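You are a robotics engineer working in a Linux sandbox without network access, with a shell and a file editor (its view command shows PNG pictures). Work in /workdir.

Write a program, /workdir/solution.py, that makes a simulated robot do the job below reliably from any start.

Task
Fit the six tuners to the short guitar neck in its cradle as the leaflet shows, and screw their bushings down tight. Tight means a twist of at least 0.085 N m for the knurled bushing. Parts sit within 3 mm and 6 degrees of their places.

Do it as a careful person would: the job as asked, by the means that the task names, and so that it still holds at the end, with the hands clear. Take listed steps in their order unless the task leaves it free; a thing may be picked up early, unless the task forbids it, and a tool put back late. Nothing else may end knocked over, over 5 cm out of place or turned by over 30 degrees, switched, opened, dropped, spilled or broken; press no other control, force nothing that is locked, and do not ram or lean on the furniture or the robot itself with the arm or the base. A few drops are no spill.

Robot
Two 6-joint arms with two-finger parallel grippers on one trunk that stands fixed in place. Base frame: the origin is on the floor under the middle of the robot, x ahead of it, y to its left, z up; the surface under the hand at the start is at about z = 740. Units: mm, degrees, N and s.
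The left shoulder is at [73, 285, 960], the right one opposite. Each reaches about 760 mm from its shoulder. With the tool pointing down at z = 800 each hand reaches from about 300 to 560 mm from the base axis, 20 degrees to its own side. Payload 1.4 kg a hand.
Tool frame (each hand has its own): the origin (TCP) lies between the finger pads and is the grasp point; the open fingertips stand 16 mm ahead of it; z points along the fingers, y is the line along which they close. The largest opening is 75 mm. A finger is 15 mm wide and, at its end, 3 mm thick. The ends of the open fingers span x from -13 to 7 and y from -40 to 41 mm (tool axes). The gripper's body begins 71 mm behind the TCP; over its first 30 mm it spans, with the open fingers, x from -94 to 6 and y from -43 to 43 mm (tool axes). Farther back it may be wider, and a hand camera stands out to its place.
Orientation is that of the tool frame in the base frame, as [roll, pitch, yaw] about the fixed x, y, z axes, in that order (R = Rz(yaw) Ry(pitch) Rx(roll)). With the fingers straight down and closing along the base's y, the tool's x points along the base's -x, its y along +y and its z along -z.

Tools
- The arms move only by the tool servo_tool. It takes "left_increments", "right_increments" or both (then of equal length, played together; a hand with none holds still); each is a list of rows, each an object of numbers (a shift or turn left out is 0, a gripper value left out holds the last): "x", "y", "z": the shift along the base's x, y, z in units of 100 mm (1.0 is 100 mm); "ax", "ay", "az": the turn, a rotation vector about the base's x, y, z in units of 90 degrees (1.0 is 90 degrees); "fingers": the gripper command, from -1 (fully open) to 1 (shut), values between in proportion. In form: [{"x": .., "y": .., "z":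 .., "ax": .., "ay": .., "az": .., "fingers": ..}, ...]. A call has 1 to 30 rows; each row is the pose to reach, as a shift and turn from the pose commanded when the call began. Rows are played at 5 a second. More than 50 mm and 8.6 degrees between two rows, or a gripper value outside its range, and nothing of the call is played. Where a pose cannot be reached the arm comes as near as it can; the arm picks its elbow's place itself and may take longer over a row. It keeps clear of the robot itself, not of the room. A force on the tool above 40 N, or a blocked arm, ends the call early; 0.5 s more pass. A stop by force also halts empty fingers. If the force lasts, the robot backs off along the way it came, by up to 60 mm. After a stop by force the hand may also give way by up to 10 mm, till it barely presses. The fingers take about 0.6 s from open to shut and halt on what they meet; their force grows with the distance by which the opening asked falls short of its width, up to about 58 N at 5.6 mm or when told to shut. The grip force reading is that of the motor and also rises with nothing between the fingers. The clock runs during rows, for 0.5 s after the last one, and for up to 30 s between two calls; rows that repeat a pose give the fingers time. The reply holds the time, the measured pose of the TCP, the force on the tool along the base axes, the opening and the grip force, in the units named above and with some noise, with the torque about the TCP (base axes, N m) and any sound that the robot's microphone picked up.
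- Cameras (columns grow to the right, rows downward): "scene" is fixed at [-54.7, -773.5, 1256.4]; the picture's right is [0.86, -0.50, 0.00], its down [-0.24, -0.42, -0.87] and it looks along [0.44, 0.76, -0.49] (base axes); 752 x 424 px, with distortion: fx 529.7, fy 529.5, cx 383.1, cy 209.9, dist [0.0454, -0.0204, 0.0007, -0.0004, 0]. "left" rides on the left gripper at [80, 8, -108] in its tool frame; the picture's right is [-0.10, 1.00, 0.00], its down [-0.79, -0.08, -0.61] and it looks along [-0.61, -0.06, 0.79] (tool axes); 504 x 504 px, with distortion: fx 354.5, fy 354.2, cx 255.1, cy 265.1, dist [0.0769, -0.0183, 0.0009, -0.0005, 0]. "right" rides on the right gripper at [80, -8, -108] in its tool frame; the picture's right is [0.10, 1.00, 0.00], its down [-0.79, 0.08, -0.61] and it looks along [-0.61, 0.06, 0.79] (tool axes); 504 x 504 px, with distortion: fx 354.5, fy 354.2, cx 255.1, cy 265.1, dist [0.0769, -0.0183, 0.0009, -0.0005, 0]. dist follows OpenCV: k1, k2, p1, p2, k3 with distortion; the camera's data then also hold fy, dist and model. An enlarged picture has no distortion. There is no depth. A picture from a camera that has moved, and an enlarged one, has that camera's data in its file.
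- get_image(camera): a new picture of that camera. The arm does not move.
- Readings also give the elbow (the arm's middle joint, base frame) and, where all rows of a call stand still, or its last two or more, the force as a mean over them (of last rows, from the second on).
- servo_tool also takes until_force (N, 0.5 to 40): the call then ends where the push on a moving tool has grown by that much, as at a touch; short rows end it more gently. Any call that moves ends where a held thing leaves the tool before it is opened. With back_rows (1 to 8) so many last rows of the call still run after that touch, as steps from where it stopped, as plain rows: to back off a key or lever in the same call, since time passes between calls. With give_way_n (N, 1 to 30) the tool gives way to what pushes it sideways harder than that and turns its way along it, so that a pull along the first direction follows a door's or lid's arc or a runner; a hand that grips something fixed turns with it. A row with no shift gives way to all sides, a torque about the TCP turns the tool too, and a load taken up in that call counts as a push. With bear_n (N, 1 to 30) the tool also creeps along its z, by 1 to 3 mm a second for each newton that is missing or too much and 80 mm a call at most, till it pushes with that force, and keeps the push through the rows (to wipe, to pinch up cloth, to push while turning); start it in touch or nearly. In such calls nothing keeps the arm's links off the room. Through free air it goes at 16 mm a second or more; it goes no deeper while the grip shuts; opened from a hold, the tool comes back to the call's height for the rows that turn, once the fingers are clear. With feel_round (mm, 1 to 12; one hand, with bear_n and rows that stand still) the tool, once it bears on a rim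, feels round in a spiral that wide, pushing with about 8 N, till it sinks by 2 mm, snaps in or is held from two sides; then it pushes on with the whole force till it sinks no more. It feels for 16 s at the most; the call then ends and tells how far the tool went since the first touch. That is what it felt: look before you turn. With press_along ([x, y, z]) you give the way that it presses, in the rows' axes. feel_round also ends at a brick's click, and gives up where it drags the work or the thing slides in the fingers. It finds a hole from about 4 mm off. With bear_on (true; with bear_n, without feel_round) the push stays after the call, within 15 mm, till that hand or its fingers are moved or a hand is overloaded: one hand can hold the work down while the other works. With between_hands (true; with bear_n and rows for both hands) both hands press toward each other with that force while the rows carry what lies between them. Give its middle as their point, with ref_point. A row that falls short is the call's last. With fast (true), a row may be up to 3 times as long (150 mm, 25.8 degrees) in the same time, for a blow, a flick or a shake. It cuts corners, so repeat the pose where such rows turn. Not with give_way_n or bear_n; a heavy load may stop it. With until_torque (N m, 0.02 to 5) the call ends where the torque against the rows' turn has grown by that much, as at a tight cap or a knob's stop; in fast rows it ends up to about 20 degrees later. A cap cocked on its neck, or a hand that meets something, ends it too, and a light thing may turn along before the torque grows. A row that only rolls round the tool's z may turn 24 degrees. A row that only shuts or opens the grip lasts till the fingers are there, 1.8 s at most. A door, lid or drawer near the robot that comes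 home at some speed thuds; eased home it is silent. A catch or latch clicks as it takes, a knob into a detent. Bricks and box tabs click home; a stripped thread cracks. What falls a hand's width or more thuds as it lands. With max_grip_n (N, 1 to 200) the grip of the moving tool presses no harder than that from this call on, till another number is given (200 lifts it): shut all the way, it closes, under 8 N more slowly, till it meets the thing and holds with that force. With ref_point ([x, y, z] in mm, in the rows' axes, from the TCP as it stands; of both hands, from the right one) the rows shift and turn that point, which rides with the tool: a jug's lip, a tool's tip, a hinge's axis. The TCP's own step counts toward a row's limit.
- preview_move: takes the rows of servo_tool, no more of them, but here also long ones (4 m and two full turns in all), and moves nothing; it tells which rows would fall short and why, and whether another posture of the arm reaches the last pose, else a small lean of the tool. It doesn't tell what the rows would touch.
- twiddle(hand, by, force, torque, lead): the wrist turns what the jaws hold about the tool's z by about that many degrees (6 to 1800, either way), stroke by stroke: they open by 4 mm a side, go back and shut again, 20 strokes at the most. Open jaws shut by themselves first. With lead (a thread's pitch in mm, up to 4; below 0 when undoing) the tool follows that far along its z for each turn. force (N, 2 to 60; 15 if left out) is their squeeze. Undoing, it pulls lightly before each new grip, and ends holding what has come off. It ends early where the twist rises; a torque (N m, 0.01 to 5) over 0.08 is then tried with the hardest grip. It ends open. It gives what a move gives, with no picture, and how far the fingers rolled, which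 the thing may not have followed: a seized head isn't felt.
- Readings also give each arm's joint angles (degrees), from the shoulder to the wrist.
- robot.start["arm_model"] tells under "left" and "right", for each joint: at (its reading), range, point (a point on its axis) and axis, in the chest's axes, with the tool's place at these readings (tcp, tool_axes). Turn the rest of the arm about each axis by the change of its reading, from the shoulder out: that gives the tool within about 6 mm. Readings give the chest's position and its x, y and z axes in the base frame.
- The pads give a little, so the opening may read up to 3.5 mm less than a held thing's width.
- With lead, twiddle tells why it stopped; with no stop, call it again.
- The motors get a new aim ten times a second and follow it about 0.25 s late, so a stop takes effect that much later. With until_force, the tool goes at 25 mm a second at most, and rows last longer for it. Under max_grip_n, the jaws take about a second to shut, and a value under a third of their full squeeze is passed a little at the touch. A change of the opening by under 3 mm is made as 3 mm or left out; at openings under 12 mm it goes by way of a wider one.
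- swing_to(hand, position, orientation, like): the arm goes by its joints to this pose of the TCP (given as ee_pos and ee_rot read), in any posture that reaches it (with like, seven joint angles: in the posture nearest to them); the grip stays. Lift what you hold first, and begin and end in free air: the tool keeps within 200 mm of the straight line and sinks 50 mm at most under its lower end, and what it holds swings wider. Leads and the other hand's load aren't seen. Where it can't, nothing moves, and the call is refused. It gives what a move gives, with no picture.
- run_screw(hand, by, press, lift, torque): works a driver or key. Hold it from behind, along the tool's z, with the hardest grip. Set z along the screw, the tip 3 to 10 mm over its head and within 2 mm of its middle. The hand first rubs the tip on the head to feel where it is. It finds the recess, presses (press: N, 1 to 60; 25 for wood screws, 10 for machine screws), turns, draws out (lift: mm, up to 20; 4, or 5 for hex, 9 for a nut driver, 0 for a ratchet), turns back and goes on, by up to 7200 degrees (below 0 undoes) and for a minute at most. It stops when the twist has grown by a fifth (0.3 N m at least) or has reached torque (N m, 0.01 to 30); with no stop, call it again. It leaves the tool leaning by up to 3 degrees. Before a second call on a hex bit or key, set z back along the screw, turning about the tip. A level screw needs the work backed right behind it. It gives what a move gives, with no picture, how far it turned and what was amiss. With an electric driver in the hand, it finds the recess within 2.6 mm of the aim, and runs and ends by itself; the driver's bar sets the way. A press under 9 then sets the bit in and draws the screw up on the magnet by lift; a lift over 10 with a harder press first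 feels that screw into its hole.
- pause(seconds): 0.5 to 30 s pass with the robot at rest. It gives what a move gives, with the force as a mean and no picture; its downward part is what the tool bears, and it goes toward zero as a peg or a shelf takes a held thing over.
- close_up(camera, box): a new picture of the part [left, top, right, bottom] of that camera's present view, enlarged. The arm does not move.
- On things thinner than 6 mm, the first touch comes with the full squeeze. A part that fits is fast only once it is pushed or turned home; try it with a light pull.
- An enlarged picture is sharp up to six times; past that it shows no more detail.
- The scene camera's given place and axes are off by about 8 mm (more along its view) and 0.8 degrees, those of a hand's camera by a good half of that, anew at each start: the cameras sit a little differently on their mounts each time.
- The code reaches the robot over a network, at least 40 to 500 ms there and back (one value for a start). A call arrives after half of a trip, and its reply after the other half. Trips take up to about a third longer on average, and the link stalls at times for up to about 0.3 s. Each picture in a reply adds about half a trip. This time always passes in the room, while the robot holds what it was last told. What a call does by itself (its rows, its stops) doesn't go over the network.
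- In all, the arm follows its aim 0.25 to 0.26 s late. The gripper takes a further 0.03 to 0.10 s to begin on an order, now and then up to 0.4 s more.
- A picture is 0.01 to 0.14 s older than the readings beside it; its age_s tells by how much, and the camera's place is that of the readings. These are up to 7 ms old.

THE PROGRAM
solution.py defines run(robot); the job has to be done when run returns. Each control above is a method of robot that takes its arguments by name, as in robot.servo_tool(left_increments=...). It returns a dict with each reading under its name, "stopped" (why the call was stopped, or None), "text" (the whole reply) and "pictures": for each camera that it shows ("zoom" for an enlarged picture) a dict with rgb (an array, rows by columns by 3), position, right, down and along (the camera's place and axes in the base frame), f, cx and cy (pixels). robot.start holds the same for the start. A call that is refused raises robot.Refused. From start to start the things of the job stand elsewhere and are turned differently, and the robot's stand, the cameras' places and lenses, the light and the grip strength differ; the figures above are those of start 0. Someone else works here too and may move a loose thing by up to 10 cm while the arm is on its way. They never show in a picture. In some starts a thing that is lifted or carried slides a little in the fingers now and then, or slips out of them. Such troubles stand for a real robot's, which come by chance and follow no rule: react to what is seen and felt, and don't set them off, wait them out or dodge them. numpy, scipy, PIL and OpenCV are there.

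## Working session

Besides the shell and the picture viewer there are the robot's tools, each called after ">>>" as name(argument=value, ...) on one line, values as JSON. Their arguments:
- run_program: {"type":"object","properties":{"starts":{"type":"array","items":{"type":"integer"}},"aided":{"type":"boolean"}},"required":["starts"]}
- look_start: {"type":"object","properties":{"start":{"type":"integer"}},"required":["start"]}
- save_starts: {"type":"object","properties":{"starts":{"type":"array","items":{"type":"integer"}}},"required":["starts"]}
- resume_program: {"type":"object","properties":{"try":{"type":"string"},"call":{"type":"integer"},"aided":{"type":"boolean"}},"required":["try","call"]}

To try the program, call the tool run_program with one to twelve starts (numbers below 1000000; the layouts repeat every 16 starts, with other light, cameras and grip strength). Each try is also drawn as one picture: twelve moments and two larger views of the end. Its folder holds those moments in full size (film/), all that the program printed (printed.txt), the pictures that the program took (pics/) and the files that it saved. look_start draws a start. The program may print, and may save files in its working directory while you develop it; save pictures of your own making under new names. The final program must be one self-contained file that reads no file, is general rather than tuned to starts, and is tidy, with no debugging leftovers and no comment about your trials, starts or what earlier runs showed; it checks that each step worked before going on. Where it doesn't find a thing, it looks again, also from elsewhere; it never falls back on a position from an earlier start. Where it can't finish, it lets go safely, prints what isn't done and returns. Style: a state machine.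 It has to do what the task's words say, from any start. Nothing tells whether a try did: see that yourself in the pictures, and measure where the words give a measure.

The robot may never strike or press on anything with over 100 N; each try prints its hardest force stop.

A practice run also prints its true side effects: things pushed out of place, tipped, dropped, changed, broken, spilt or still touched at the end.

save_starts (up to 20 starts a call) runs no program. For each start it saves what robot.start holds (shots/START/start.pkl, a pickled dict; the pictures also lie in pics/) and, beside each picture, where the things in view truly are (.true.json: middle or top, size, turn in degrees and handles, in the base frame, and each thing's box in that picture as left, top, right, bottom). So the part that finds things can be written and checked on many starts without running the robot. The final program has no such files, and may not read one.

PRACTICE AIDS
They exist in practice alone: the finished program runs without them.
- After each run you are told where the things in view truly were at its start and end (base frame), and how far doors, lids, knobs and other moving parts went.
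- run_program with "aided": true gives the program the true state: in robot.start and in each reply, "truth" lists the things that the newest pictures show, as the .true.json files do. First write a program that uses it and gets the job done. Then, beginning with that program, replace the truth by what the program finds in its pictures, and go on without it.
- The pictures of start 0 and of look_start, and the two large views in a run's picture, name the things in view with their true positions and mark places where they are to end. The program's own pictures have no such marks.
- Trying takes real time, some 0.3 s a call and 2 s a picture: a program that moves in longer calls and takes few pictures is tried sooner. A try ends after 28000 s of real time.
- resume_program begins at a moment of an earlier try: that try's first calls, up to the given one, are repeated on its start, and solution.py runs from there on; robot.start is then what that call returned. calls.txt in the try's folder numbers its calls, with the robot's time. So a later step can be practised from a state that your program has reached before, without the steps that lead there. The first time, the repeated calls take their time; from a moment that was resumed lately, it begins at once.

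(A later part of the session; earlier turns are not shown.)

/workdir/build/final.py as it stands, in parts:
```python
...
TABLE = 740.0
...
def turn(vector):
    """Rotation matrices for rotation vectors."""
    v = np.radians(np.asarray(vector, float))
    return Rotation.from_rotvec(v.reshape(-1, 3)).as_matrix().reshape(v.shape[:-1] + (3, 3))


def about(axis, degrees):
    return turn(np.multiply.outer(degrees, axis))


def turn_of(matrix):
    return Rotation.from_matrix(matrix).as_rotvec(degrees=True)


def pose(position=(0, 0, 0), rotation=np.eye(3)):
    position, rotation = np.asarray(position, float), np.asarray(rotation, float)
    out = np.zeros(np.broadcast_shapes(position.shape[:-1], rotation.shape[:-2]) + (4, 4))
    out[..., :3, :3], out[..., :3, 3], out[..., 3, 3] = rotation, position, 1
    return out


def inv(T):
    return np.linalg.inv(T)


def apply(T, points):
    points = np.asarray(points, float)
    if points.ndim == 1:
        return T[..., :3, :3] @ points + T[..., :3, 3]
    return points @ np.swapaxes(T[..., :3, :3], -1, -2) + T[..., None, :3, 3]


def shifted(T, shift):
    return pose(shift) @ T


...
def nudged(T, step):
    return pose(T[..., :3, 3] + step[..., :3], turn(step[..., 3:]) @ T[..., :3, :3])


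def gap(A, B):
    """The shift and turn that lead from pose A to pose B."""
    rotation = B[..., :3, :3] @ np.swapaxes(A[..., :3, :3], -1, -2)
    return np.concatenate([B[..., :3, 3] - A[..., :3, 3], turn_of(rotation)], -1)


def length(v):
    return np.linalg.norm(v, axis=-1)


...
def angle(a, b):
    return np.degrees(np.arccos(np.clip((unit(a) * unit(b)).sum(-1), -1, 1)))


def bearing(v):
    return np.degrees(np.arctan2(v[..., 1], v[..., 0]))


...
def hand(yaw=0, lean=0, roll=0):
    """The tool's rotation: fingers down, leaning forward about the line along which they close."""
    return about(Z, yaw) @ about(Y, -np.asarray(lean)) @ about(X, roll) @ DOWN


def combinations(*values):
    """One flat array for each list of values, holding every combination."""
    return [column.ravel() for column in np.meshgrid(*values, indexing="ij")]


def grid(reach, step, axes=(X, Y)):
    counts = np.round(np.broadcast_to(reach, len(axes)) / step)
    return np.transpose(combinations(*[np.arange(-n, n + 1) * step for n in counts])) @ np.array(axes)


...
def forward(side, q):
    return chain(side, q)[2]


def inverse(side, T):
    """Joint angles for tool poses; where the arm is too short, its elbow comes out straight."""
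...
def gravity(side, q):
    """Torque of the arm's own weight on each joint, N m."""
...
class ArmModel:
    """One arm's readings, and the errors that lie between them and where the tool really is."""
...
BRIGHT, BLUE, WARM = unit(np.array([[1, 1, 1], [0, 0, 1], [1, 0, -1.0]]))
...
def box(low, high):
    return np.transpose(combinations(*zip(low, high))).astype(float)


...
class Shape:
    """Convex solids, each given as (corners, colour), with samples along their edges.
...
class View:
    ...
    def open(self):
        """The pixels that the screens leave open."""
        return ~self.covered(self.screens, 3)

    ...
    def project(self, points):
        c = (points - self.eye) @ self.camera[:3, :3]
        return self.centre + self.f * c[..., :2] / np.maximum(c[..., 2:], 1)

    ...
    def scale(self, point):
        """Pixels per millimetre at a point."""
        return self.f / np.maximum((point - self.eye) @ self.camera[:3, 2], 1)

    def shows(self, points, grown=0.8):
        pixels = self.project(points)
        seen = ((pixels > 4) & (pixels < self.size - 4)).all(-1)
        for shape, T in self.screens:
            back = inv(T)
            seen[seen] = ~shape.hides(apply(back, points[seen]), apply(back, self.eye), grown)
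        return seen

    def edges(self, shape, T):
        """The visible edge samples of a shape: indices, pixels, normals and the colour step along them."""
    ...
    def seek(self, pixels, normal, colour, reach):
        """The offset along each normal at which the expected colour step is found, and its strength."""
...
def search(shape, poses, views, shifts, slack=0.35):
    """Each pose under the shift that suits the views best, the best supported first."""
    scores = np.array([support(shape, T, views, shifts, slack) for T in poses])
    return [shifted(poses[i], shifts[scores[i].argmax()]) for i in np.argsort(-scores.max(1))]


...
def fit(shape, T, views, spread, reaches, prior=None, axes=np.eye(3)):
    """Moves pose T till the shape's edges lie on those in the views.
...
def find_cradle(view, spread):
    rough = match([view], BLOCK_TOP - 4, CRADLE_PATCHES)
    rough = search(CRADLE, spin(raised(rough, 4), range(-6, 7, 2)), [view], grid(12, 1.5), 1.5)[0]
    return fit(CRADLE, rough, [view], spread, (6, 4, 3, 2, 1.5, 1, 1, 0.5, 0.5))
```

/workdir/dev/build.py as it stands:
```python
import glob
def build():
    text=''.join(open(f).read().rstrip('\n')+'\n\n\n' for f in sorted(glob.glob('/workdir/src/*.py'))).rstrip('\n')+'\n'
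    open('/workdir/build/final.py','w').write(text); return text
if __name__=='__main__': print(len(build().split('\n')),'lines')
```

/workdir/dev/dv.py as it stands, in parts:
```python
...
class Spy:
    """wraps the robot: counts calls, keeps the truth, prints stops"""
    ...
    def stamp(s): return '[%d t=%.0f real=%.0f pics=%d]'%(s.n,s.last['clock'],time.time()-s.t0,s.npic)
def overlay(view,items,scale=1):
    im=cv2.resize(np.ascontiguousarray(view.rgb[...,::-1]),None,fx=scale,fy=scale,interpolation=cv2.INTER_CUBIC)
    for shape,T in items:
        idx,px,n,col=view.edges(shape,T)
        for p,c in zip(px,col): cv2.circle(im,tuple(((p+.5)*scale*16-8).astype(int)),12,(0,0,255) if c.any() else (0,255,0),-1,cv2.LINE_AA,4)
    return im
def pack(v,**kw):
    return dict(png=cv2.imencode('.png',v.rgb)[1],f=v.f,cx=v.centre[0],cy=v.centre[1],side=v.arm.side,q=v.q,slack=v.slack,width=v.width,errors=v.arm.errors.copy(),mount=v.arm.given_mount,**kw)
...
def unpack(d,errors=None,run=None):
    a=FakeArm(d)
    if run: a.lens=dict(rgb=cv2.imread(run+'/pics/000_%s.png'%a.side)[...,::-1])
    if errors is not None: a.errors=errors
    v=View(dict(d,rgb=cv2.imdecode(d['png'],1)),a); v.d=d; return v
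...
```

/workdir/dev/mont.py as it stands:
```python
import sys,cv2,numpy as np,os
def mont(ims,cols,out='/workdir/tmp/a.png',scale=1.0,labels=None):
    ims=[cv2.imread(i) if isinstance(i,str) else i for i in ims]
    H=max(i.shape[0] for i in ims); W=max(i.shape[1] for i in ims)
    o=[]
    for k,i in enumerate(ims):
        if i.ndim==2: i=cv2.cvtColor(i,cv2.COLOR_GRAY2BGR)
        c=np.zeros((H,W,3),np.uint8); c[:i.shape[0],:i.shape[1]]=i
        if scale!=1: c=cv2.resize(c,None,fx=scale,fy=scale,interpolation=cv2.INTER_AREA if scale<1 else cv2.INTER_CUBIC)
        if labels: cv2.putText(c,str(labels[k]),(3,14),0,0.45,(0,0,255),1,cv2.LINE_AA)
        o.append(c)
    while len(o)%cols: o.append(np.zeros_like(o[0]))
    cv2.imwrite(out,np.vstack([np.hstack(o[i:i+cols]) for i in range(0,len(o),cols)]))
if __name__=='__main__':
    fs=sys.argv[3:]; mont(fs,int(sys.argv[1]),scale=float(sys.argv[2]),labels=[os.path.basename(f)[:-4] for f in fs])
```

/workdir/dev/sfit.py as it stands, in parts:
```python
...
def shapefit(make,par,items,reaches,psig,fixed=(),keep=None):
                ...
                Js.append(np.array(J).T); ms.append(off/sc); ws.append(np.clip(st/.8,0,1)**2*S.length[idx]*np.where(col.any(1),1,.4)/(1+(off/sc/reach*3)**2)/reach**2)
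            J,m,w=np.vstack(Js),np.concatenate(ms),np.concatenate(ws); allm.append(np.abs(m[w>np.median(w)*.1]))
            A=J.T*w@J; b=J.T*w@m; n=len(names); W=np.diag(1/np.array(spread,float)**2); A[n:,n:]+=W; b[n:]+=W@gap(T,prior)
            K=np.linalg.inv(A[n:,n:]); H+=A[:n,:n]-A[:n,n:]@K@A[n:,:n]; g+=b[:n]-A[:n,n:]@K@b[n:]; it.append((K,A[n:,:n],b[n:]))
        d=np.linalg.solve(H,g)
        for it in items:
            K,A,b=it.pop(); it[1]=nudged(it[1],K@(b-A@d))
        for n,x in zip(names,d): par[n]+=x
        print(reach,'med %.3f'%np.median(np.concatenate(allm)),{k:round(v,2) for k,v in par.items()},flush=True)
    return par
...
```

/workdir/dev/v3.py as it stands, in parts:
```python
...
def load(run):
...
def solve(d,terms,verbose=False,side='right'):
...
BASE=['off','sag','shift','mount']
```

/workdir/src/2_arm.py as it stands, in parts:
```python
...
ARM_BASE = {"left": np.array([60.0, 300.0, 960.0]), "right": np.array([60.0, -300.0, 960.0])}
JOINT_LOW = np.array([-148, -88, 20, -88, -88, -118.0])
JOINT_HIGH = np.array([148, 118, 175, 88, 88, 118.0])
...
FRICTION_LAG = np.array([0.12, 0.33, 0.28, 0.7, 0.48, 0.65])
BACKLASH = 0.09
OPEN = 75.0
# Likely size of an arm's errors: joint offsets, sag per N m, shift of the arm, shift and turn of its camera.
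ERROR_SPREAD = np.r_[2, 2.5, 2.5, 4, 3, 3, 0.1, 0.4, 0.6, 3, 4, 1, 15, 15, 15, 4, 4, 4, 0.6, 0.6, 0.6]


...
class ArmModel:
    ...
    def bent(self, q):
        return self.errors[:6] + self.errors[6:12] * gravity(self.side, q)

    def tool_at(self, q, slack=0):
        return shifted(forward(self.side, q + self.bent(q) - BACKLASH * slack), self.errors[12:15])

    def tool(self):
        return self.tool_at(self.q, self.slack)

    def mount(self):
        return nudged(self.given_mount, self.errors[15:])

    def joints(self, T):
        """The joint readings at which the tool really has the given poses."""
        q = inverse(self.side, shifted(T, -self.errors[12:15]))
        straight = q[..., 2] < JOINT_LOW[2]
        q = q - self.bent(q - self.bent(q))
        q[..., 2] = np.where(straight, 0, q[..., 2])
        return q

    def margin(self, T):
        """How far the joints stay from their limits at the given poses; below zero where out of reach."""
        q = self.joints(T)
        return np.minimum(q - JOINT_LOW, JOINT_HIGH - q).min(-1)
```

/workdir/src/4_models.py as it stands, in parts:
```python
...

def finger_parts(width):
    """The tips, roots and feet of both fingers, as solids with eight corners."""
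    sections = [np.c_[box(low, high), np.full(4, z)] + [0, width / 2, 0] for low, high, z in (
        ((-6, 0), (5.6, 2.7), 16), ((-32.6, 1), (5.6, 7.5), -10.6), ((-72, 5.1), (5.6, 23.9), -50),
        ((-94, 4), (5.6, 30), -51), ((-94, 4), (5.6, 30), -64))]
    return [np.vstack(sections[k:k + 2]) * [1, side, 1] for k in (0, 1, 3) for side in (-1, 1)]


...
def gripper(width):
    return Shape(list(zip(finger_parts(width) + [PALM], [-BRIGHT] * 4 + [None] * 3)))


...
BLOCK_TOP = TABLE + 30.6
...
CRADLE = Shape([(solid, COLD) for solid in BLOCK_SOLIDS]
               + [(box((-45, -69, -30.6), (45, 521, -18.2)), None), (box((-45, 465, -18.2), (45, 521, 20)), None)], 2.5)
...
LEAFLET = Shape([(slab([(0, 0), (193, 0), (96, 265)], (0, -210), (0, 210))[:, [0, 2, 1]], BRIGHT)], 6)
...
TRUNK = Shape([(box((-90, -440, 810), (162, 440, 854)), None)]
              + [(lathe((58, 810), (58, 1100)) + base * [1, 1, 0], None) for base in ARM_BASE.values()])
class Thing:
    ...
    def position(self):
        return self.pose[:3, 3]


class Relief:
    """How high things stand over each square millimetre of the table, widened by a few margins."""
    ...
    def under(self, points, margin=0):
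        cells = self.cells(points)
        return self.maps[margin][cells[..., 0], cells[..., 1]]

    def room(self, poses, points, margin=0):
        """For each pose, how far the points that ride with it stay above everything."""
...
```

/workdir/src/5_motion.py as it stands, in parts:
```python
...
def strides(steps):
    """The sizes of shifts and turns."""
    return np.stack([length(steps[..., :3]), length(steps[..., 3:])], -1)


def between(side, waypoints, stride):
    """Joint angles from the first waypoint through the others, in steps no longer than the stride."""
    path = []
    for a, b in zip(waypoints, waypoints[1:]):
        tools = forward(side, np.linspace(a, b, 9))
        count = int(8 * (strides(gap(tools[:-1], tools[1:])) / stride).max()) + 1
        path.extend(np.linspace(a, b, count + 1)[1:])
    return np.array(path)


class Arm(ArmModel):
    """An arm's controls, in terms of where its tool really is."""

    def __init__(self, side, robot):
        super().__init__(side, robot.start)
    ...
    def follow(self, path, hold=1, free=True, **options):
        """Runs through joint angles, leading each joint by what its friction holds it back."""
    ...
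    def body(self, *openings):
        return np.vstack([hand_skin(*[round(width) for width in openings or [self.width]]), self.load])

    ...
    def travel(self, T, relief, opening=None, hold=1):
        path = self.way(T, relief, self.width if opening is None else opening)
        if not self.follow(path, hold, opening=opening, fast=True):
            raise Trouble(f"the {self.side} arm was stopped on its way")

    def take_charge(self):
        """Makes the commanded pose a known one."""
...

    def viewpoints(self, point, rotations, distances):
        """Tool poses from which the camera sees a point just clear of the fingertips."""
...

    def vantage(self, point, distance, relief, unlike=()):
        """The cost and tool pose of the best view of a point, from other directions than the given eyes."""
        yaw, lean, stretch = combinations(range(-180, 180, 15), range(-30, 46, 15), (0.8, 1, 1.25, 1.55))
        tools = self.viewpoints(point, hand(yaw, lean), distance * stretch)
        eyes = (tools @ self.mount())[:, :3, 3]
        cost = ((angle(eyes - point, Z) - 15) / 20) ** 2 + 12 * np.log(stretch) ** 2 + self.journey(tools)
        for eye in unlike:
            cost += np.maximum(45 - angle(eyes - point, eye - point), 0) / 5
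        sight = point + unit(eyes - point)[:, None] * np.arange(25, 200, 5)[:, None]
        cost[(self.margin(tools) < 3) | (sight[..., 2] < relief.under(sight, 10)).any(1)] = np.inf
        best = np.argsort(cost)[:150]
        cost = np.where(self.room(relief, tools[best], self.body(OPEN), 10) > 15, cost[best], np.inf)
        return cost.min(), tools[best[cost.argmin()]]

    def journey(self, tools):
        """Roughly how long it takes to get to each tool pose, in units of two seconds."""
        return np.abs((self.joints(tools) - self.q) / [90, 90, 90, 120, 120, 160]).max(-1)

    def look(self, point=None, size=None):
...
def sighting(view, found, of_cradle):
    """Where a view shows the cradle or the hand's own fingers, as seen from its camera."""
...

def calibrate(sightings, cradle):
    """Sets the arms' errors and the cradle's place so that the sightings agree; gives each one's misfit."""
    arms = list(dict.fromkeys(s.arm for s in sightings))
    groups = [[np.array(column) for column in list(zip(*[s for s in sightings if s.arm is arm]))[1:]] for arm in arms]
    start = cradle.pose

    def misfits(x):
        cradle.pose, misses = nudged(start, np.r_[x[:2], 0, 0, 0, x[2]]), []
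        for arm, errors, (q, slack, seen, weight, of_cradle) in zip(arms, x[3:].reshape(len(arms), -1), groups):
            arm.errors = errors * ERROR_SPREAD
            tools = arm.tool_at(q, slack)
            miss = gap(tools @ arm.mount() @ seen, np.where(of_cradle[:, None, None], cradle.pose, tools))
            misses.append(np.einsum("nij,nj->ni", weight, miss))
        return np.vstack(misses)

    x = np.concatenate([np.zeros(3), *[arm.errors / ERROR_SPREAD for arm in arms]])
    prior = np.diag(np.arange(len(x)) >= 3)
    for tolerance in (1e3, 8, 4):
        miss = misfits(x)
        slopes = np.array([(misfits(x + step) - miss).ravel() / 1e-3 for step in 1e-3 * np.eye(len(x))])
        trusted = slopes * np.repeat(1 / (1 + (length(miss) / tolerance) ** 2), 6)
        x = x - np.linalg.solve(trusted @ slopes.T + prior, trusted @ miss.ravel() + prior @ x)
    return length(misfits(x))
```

```bash
cd /workdir/dev && cat > sf.py <<'E'
from dv import *
from scipy.spatial import cKDTree
def shapefit(make,par,items,reaches,psig,fixed=()):
    """items: [views,T,spread,key]; make(par,key)->Shape"""
    names=[k for k in par if k not in fixed]; par=dict(par); priors=[i[1] for i in items]
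    for reach in reaches:
        keys=set(i[3] for i in items); S0={k:make(par,k) for k in keys}
        Sp={n:{k:make({**par,n:par[n]+.05},k) for k in keys} for n in names}
        H=np.eye(len(names))/psig**2; g=np.zeros(len(names)); allm=[]; keep=[]
        for (vs,T,spread,key),prior in zip(items,priors):
            Js=[];ms=[];ws=[]
            for v in vs:
                S=S0[key]; idx,px,nn,col=v.edges(S,T); sc=v.scale(T[:3,3])
                if not len(idx): continue
                off,st=v.seek(px,nn,col,max(reach*sc,1.2)); J=[]
                for n in names:
                    _,p2,n2,_=v.edges(Sp[n][key],T); d,j=cKDTree(np.c_[p2,n2*sc*2]).query(np.c_[px,nn*sc*2]); r=((p2[j]-px)*n2[j]).sum(1)/sc/.05; J.append(np.where(np.abs(r)<2,r,0))
                for e in np.eye(6): J.append(((v.project(apply(nudged(T,.01*e),S.point[idx]))-px)*nn).sum(1)/.01/sc)
                Js.append(np.array(J).T); ms.append(off/sc); ws.append(np.clip(st/.8,0,1)**2*S.weight[idx]*np.where(col.any(1),1,.4)/(1+(off/sc/reach*3)**2)/reach**2)
            J,m,w=np.vstack(Js),np.concatenate(ms),np.concatenate(ws); allm.append(np.abs(m[w>np.median(w)*.1]))
            A=J.T*w@J; b=J.T*w@m; n=len(names); W=np.diag(1/np.array(spread,float)**2); A[n:,n:]+=W; b[n:]+=W@gap(T,prior)
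            K=np.linalg.inv(A[n:,n:]); H+=A[:n,:n]-A[:n,n:]@K@A[n:,:n]; g+=b[:n]-A[:n,n:]@K@b[n:]; keep.append((K,A[n:,:n],b[n:]))
        d=np.linalg.solve(H,g)
        for it,(K,A,b) in zip(items,keep): it[1]=nudged(it[1],K@(b-A@d))
        for n,x in zip(names,d): par[n]+=x
    print('med %.3f'%np.median(np.concatenate(allm)),{k:round(float(v),2) for k,v in par.items()},'sd',np.sqrt(np.diag(inv(H))).round(2),flush=True)
    return par
E
cat > v5.py <<'E'
from v3 import *
from sf import shapefit
items=[]
for run in ('032_start0','032_start13','032_start15'):
    d=load('../runs/'+run); k=d['oc']; d2=dict(d,**{n:d[n][k] for n in ('q','sl','seen','W','oc','aim')})
    R,e=solve(d2,BASE+['tilt','back']); print(e['mount'])
    for x,seen in zip(d['D'],d['seen']):
        if x['tag']=='fingers':
            x=dict(x,errors=np.r_[x['errors'][:15],e['mount']]); v=unpack(x); v.screens=[]; print(x['width'],gap(np.eye(4),inv(v.tool)@v.camera@seen))
            items.append([[v],v.tool,(.5,.5,.5,.15,.15,.3),x['width']])
def make(p,w):
    S=[np.c_[box(lo,hi),np.full(4,z)]+[0,w/2,0] for lo,hi,z in (((p['b0'],p['i0']),(p['x0'],p['t0']),p['z0']),((-32.6,p['i1']),(p['x1'],p['t1']),p['zk']),((-72,p['i2']),(p['x2'],p['t2']),-50))]
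    return Shape([(np.vstack(S[k:k+2])*[1,s,1],-BRIGHT) for k in (0,1) for s in (-1,1)])
p=dict(b0=-6,i0=0,x0=5.6,t0=2.7,z0=14,i1=1,x1=5.6,t1=7.5,zk=-12.6,i2=5.1,x2=5.6,t2=23.9)
p=shapefit(make,p,items,(2,1.5,1,1,.7,.5,.5,.5),.5)
for it in items: print(gap(np.eye(4),inv(it[0][0].tool)@it[1]))
mont([overlay(it[0][0],[(make(p,it[3]),it[1])]) for it in items],3)
E
python3 v5.py | cut -c1-250
```

```text
['tilt', 'back'] cost 518 rms [0.51 0.53 0.49 0.16 0.19 0.11] [nan nan nan] [0.03 0.05 0.01 0.03 0.02 0.03]
[ 2.51 -0.51 -5.88 -0.35 -0.04  0.05]
75.0 [-0.17  0.31 -1.73 -0.09 -0.22 -0.54]
45.1 [-0.45  0.37 -1.14 -0.09  0.09 -0.66]
16.1 [-0.81  0.44 -0.37 -0.01  0.36 -0.65]
['tilt', 'back'] cost 898 rms [0.72 0.77 0.49 0.21 0.21 0.12] [nan nan nan] [0.07 0.04 0.03 0.06 0.04 0.1 ]
[-1.39 -1.77 -3.58 -0.36  0.12  0.24]
75.1 [-0.04 -0.45 -1.96 -0.11 -0.23  0.18]
44.9 [ 0.21 -0.47 -2.18 -0.06  0.05 -0.  ]
16.0 [-0.35 -0.33 -0.88 -0.13  0.3   0.02]
['tilt', 'back'] cost 785 rms [0.61 0.76 0.47 0.21 0.17 0.11] [nan nan nan] [0.06 0.05 0.04 0.04 0.05 0.06]
[-3.63  3.14  0.99  0.25  0.34  0.  ]
74.9 [ 0.31 -0.12 -2.26 -0.21 -0.39  0.39]
44.9 [ 0.33 -0.03 -2.17 -0.08 -0.01  0.46]
15.8 [ 0.35  0.   -2.12 -0.03 -0.05  0.46]
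med 0.070 {'b0': -6.78, 'i0': -0.07, 'x0': 5.24, 't0': 2.84, 'z0': 14.22, 'i1': 1.05, 'x1': 5.12, 't1': 7.92, 'zk': -13.02, 'i2': 5.3, 'x2': 4.5, 't2': 24.1} sd [0.32 0.05 0.2  0.09 0.29 0.05 0.21 0.12 0.34 0.12 0.28 0.25]
[ 0.1   0.41  0.01  0.08 -0.05 -0.37]
[-0.16  0.46  0.38  0.08 -0.01 -0.34]
[-0.13  0.43  0.08  0.07 -0.01 -0.17]
[ 0.21 -0.43 -0.18 -0.01 -0.05  0.14]
[ 0.28 -0.42 -0.1   0.01  0.01  0.06]
[ 0.05 -0.34  0.18 -0.01  0.02  0.02]
[ 0.52 -0.1  -0.46 -0.05 -0.05  0.34]
[ 0.37 -0.07 -0.04 -0.07 -0.02  0.29]
[ 0.24  0.02  0.17 -0.04  0.01  0.3 ]/workdir/dev/v3.py:41: RuntimeWarning: Mean of empty slice.
  print(terms[4:],'cost %.0f'%(2*r.cost),'rms',np.sqrt((R[oc]**2).mean(0)),np.sqrt((R[~oc]**2).mean(0))[:3],*[e[t]*(100 if SIZES[t][0]<.05 else 1) for t in terms[4:]][-1:])
numpy/_core/_methods.py:136: RuntimeWarning: invalid value encountered in divide
  ret = um.true_divide(
```

View /workdir/tmp/a.png

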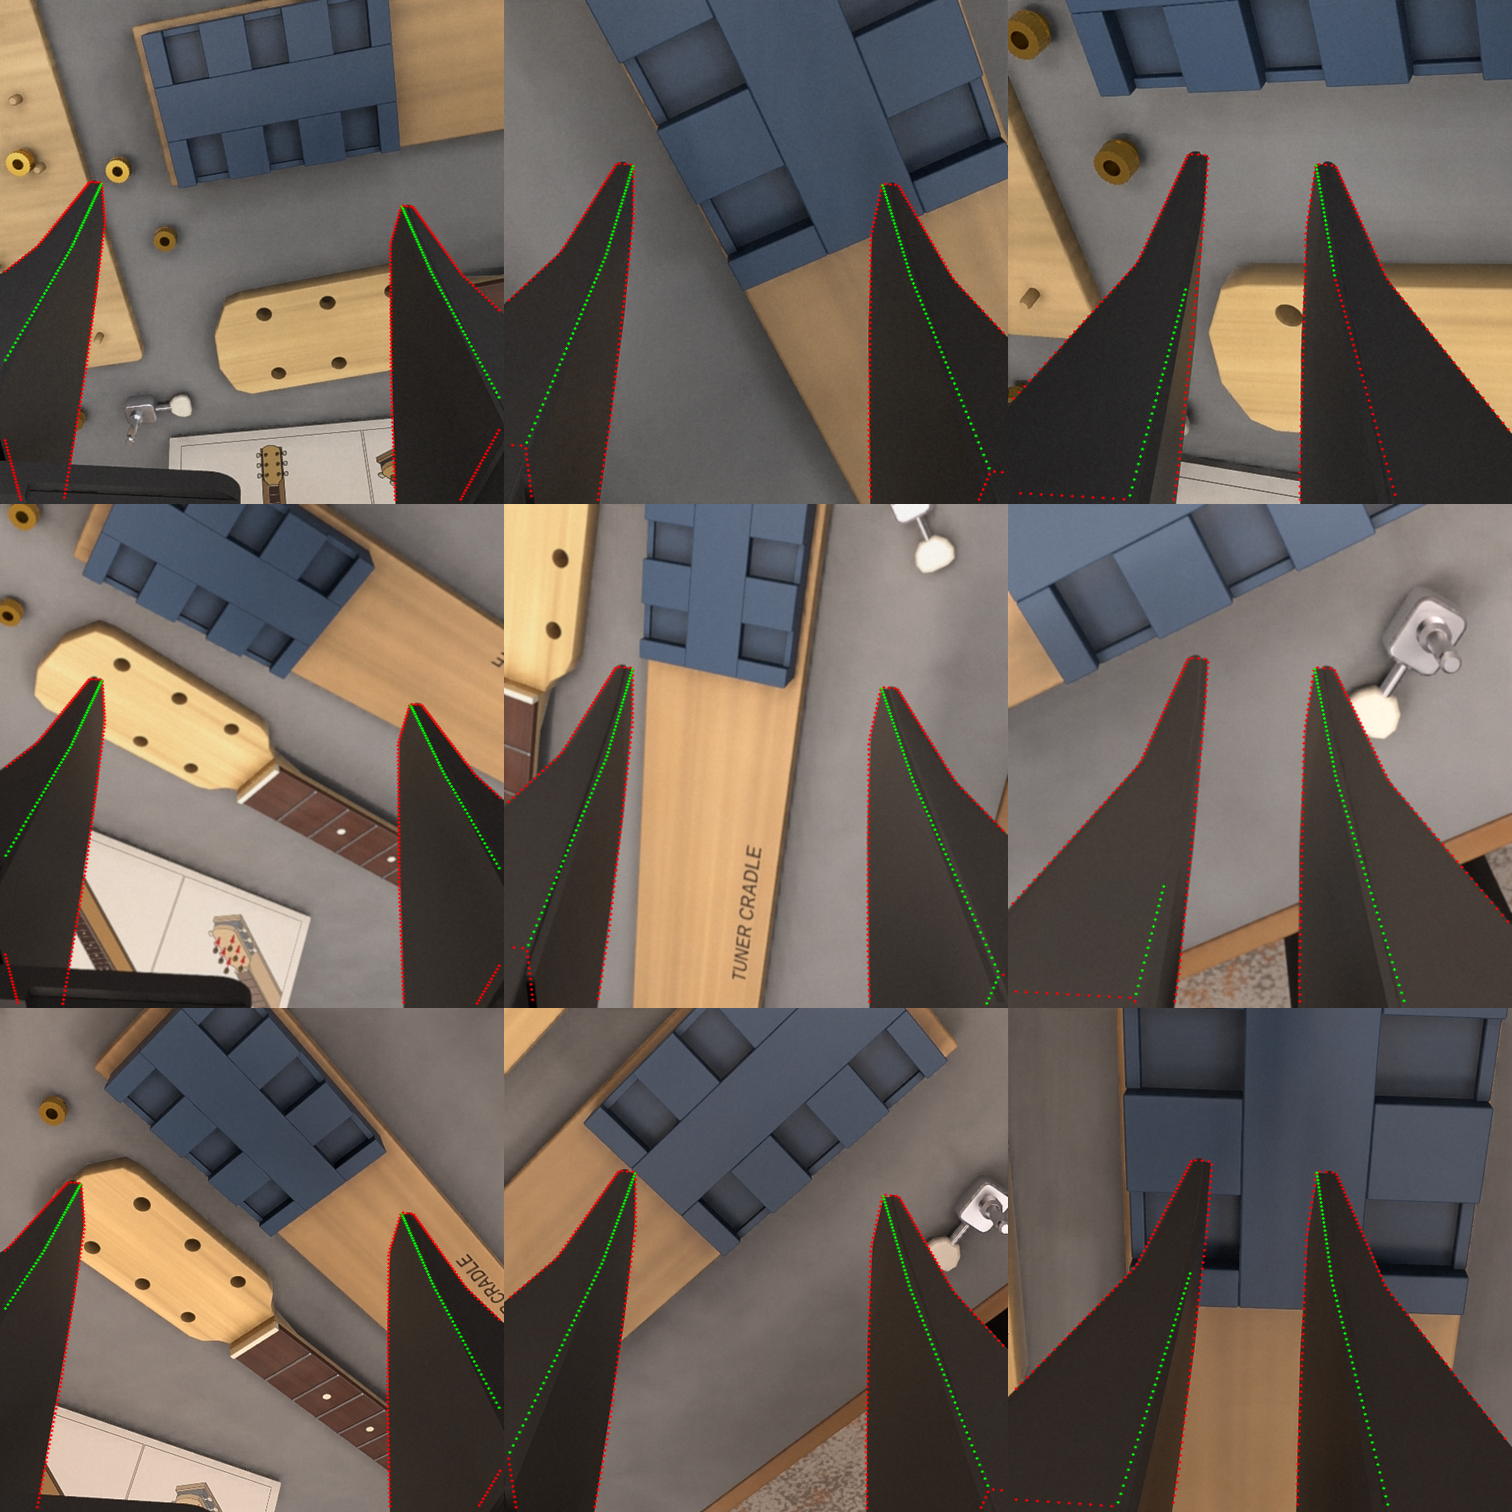

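```bash
cd /workdir/dev && cat > v6.py <<'E'
from v3 import *
for run,n in (('032_start0',0),('032_start13',13),('032_start15',15)):
    d=load('../runs/'+run); R,e=solve(d,BASE+['tilt','back','tcp'])
    st=pickle.load(open('../shots/%d/start.pkl'%n,'rb')); a=ArmModel('right',st); B=pose(ARM_BASE['right'])
    def err(q): return gap(forward('right',q),B@pose(e['shift'],turn(e['tilt']*[1,1,0]))@inv(B)@forward('right',q+e['off']+e['sag']*gravity('right',q)))
    print(a.q,err(a.q))
    for p in ([350,-260,800],[400,-100,800],[400,-300,900],[300,-300,780],[500,-300,780]): print('   ',p,err(inverse('right',pose(p,hand()))))
E
python3 v6.py | cut -c1-200
```

```text
['tilt', 'back', 'tcp'] cost 524 rms [0.51 0.53 0.49 0.16 0.19 0.11] [0.3  0.3  0.67] [-0.27  0.75 -1.55 -0.05  0.01 -0.03]
[ 6.58 11.91 95.14 72.5  -0.35  6.18] [-0.65 -1.61 -1.87  0.1   2.8  -0.48]
    [350, -260, 800] [-0.26 -2.73 -1.63  0.08  2.81 -0.49]
    [400, -100, 800] [ 0.96 -8.83 -3.8  -1.48  2.75 -0.51]
    [400, -300, 900] [-0.4  -0.5  -1.69  0.58  2.8  -0.48]
    [300, -300, 780] [ 0.01 -0.71 -1.41  0.58  2.69 -0.48]
    [500, -300, 780] [-0.37 -1.22 -2.13  0.58  2.93 -0.49]
['tilt', 'back', 'tcp'] cost 901 rms [0.72 0.77 0.49 0.21 0.21 0.12] [0.15 0.06 0.66] [ 0.06 -0.18 -1.92 -0.11  0.    0.4 ]
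[-43.1    3.92 104.57  71.46   0.5  -42.5 ] [-3.93 -8.94 -2.23 -2.55 -2.62 -3.32]
    [350, -260, 800] [ 1.05  2.19 -2.33 -0.29 -3.78 -3.3 ]
    [400, -100, 800] [-0.48  6.76 -3.66  0.71 -3.55 -3.3 ]
    [400, -300, 900] [ 0.73  0.95 -2.44 -0.64 -3.67 -3.31]
    [300, -300, 780] [ 1.33  0.47 -2.1  -0.64 -3.8  -3.31]
    [500, -300, 780] [ 0.57  1.22 -3.34 -0.64 -3.5  -3.3 ]
['tilt', 'back', 'tcp'] cost 788 rms [0.61 0.76 0.47 0.21 0.17 0.11] [0.06 0.03 0.07] [ 0.34 -0.07 -2.2  -0.06 -0.1   0.42]
[ 10.7    5.94 102.15  71.52  -0.44  10.1 ] [ 0.19 -2.01 -2.31  0.4   2.9  -3.89]
    [350, -260, 800] [-0.04 -1.42 -1.54  0.64  2.9  -3.9 ]
    [400, -100, 800] [ 1.36 -7.8  -2.79 -0.89  2.95 -3.92]
    [400, -300, 900] [ 0.45  0.41 -2.09  1.11  2.86 -3.9 ]
    [300, -300, 780] [ 0.12  0.85 -1.41  1.12  2.74 -3.89]
    [500, -300, 780] [ 0.57  0.21 -2.33  1.11  3.01 -3.9 ]
```

```bash
cd /workdir && python3 - <<'E'
import re
def sub(f,a,b):
    s=open(f).read(); assert s.count(a)==1,(f,a,s.count(a)); open(f,'w').write(s.replace(a,b))
f='src/2_arm.py'
sub(f,"""BACKLASH = 0.09
OPEN = 75.0
# Likely size of an arm's errors: joint offsets, sag per N m, shift of the arm, shift and turn of its camera.
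ERROR_SPREAD = np.r_[2, 2.5, 2.5, 4, 3, 3, 0.1, 0.4, 0.6, 3, 4, 1, 15, 15, 15, 4, 4, 4, 0.6, 0.6, 0.6]
""","""BACKLASH = 0.06
SAG = np.array([0, 0.05, 0.02, 0.55, 0.7, 0])
HOME = np.array([0, 20, 100, 60, 0, 0.0])
OPEN = 75.0
# Likely size of an arm's errors: joint offsets, further sag per N m, shift and turn of its stand and of its camera.
ERROR_SPREAD = np.concatenate([(1, 1, 1, 4, 2, 3), (0.01, 0.04, 0.04, 0.3, 0.4, 0.01),
                               (15, 8, 8, 0.5, 1.5, 0.01), (4, 4, 4, 0.6, 0.6, 0.6)])
""")
sub(f,"""        return self.errors[:6] + self.errors[6:12] * gravity(self.side, q)

    def tool_at(self, q, slack=0):
        return shifted(forward(self.side, q + self.bent(q) - BACKLASH * slack), self.errors[12:15])
""","""        return self.errors[:6] + (SAG + self.errors[6:12]) * gravity(self.side, q)

    def stand(self):
        return nudged(pose(ARM_BASE[self.side]), self.errors[12:18]) @ pose(-ARM_BASE[self.side])

    def tool_at(self, q, slack=0):
        return self.stand() @ forward(self.side, q + self.bent(q) - BACKLASH * slack)
""")
sub(f,"self.errors[15:])","self.errors[18:])")
sub(f,"q = inverse(self.side, shifted(T, -self.errors[12:15]))","q = inverse(self.side, inv(self.stand()) @ T)")
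sub(f,"""        q = self.joints(T)
        return np.minimum(q - JOINT_LOW, JOINT_HIGH - q).min(-1)""","""        return np.min([np.minimum(q - JOINT_LOW, JOINT_HIGH - q).min(-1) for q in (self.joints(T), inverse(self.side, T))], 0)""")
f='src/4_models.py'
sub(f,"""        ((-6, 0), (5.6, 2.7), 16), ((-32.6, 1), (5.6, 7.5), -10.6), ((-72, 5.1), (5.6, 23.9), -50),
        ((-94, 4), (5.6, 30), -51), ((-94, 4), (5.6, 30), -64))]""","""        ((-6.8, 0), (5.2, 2.8), TIP), ((-32.6, 1), (5.1, 7.9), -13), ((-72, 5.3), (4.5, 24.1), -50),
        ((-94, 4), (5, 30), -52), ((-94, 4), (5, 30), -64))]""")
sub(f,"def finger_parts(width):","TIP = 14.2\n\n\ndef finger_parts(width):")
f='src/5_motion.py'
sub(f,"""    \"\"\"Joint angles from the first waypoint through the others, in steps no longer than the stride.\"\"\"
    path = []
    for a, b in zip(waypoints, waypoints[1:]):
        tools = forward(side, np.linspace(a, b, 9))
        count = int(8 * (strides(gap(tools[:-1], tools[1:])) / stride).max()) + 1
        path.extend(np.linspace(a, b, count + 1)[1:])
    return np.array(path)
""","""    \"\"\"Joint angles from the first waypoint through the others, in steps no longer than the stride.

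    The steps get shorter as the elbow straightens, where the arm is slow to settle and feels its own friction most.\"\"\"
    path = []
    for a, b in zip(waypoints, waypoints[1:]):
        fine = np.linspace(a, b, 17)
        tools = forward(side, fine)
        effort = np.c_[strides(gap(tools[:-1], tools[1:])) / stride, np.abs(np.diff(700 / np.maximum(fine[:, 2], 15)))]
        done = np.r_[0, np.cumsum(effort.max(1) + 1e-9)]
        shares = np.interp(np.linspace(0, done[-1], int(done[-1]) + 2)[1:], done, np.linspace(0, 1, 17))
        path.extend(a + np.outer(shares, b - a))
    return np.array(path)
""")
sub(f,"if not self.follow(path, hold, opening=opening, fast=True):","if not self.follow(path, hold + 4 * int(path[-1, 2] < 45), opening=opening, fast=True):")
sub(f,"""        cost[(self.margin(tools) < 3) | (sight[..., 2] < relief.under(sight, 10)).any(1)] = np.inf
""","""        ground = relief.under(sight, 10)
        hidden = ((sight[..., 2] < ground) & (ground > relief.under(point, 10) + 5)).any(1)
        cost[(self.margin(tools) < 3) | hidden] = np.inf
""")
sub(f,"""        return np.abs((self.joints(tools) - self.q) / [90, 90, 90, 120, 120, 160]).max(-1)
""","""        q = self.joints(tools)
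        straightening = np.abs(70 / np.maximum(q[..., 2], 15) - 70 / self.q[2])
        return np.maximum(np.abs((q - self.q) / [90, 90, 90, 120, 120, 160]).max(-1), straightening)
""")
sub(f,"""        return np.vstack(misses)
""","""        at_home = [gap(arm.tool_at(HOME), forward(arm.side, HOME)) * [0.5, 0.5, 0.2, 0, 0, 0] for arm in arms]
        return np.vstack(misses + at_home)
""")
sub(f,"""    return length(misfits(x))""","""    return length(misfits(x))[:len(sightings)]


def calibration_tour(arm, point, relief, count):
    \"\"\"Tool poses that look at a point with joint angles as unlike as can be, the plainest one first.\"\"\"
    yaw, lean, roll, distance = combinations(range(-150, 151, 15), (-25, -10, 5, 20, 35), (-25, 0, 25), (170, 220, 300))
    tools = arm.viewpoints(point, hand(yaw, lean, roll), distance)
    eyes = (tools @ arm.mount())[:, :3, 3]
    slant = angle(eyes - point, Z)
    tools = tools[(arm.margin(tools) > 10) & (arm.joints(tools)[:, 2] > 48) & (slant > 15) & (slant < 55) & (eyes[:, 0] > 150)]
    tools = tools[arm.room(relief, tools, arm.body(OPEN), 10) > 25]
    q = arm.joints(tools)
    traits = q / [15, 15, 20, 25, 20, 60]
    tour = [np.argmin(np.abs(q[:, 4:]).sum(1) + length(tools[:, :3, 3] - point - 200 * Z))]
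    while len(tour) < count:
        tour.append(length(traits[:, None] - traits[tour]).min(1).argmax())
    for k in range(1, count):
        tour[k:] = sorted(tour[k:], key=lambda i: length(traits[i] - traits[tour[k - 1]]))
    return tools[tour]""")
f='dev/dv.py'
E
python3 dev/build.py; cat > solution.py <<'E'
import sys
sys.path.insert(0,'/workdir/dev')
from dv import *
def run(robot):
    robot=Spy(robot); log=[]
    try: go(robot,log)
    finally: pickle.dump(log,open('views.pkl','wb'))
def go(robot,log):
    arms=L,R=[Arm(s,robot) for s in ('left','right')]; known={}
    def look(a,tag,p=None,size=None):
        v=a.look(p,size); log.append(pack(v,tag=tag,truth=robot.truth,point=p,force=a.force,torque=a.torque,aim=a.aim,t=robot.last['clock']))
        for t in robot.truth: known[(t['name'],tuple(np.round(np.array(t['centre'])/4)))]=t
        return v
    trunk=Thing(TRUNK,np.eye(4))
    def unknown(x): return [trunk,Thing(Shape([(box((100,-800,0),(950,800,800)),None),(box((x,-800,0),(950,800,1010)),None)]),np.eye(4))]
    relief=Relief(unknown(560))
    for a in arms: a.take_charge()
    park=lambda a:pose(ARM_BASE[a.side]*[0,1.65,0]+[230,0,990],hand(45*np.sign(ARM_BASE[a.side][1])))
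    R.travel(park(R),relief)
    L.travel(pose([320,30,980],hand(-15,8)),relief,hold=2)
    v=look(L,'first'); f=find_cradle(v,(15,15,15,6,6,6)); print('cradle',f.pose[:3,3],turn_of(f.pose[:3,:3]),f.support,robot.stamp())
    cradle=Thing(CRADLE,pose([*f.pose[:2,3],BLOCK_TOP],about(Z,bearing(f.pose[:3,0]))))
    relief=Relief(unknown(cradle.position[0]+220))
    S=[]
    for a in arms:
        mine=[]
        for n,T in enumerate(calibration_tour(a,cradle.position,relief,12)):
            w={1:45,2:16}.get(n,75)
            a.travel(T,relief,w,hold=3)
            if n==0:
                v=look(a,'block'); f=find_cradle(v,(15,15,15,6,6,6))
            else:
                v=look(a,'block',cradle.position,190)
                f=fit(CRADLE,search(CRADLE,[cradle.pose],[v],grid(21,1.5),1.5)[0],[v],(10,10,10,4,4,4),(4,3,2,1,1,.5,.5))
            log[-1]['fit']=f._asdict()
            if f.support>.4: mine.append(sighting(v,f,True))
            e=gap(cradle.pose,f.pose); sup=f.support
            if n<3:
                v=look(a,'fingers',apply(a.tool(),[0,0,0]),max(a.width+40,70)); v.screens=[]; G=gripper(a.width)
                f=fit(G,search(G,[v.tool],[v],grid(9,.75,v.camera[:3,:2].T),.75)[0],[v],(6,6,6,1,1,1),(3,2,1,1,.5,.5)); log[-1]['fit']=f._asdict()
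                print('  fingers',gap(v.tool,f.pose),f.support)
                mine.append(sighting(v,f,False))
            m=calibrate(S+mine if a is R else mine,cradle)
            print(' ',n,a.q.round(),'pred err',e,'sup %.2f'%sup,'misfit max %.1f'%m.max(),robot.stamp())
        S+=mine; print(a.side,'errors',a.errors,'cradle',cradle.position,bearing(cradle.pose[:3,0]),'lag',a.lag); print(m)
        if a is L: L.travel(park(L),relief)
    log.append(dict(tag='calib',errors={a.side:a.errors for a in arms},cradle=cradle.pose))
    tc=[t for t in known.values() if 'cradle' in t['name']][0]; off=cradle.position-np.add(tc['centre'],[0,-225,0]); off[2]=0
    active=[R]; cost=[]
    def goto(p,d):
        opts=[(a.vantage(p,d,relief),a) for a in arms]; (c,T),a=min(opts,key=lambda o:o[0][0]+1.5*(o[1] is not active[0]))
        if c==np.inf: print('no view',p); return
        if a is not active[0]: active[0].travel(park(active[0]),relief); active[0]=a
        a.travel(T,relief,hold=2); print('view',p,a.side,a.q.round(),'cost %.1f'%c,robot.stamp()); return a
    def zooms(a,v):
        for t in list(known.values()):
            p=np.add(t['centre'],off)
            if ('sealed' in t['name'] or 'knurled' in t['name']) and v.shows(p+grid(12,12)).all() and length(p-v.eye)<420:
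                key=(t['name'],tuple(t['centre'])); count[key]=count.get(key,0)+1
                if count[key]<=(4 if t['tilt'] else 2): look(a,'part',p,90); log[-1]['target']=t
    count={}
    for dx,dy in [(60,-190),(170,-60),(170,100),(170,280)]:
        a=goto(np.r_[cradle.position[:2]+[dx,dy],TABLE],400)
        if a: v=look(a,'over'); zooms(a,v)
    a=goto(apply(cradle.pose,[0,490,0]),230)
    if a: v=look(a,'saddle'); look(a,'saddle',apply(cradle.pose,[0,490,0]),130)
    lf=[t for t in known.values() if 'tuner leaflet' in t['name']]
    y=cradle.position[1]
    base=[trunk,Thing(Shape([(box((100,-800,0),(950,800,795)),None),(box((cradle.position[0]+230,-800,0),(950,y-515,1010)),None)]),np.eye(4))]
    if lf:
        Rz=about(Z,lf[0]['yaw']+90); relief=Relief(base+[Thing(LEAFLET,pose(np.r_[lf[0]['centre'][:2],TABLE]+off-Rz@[97,0,0],Rz))])
    else: print('NO LEAFLET')
    for dx,dy in [(-110,200),(-110,0),(60,0),(210,0),(210,-140),(340,-200),(230,-310),(40,-330),(-110,-300),(-110,-150)]:
        a=goto(np.r_[cradle.position[:2]+[dx,dy],TABLE],320)
        if a: v=look(a,'wide'); zooms(a,v)
    print('frame offset',off,len(count),'parts',list(count.values()),robot.stamp())
E
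```

```text
912 lines
```

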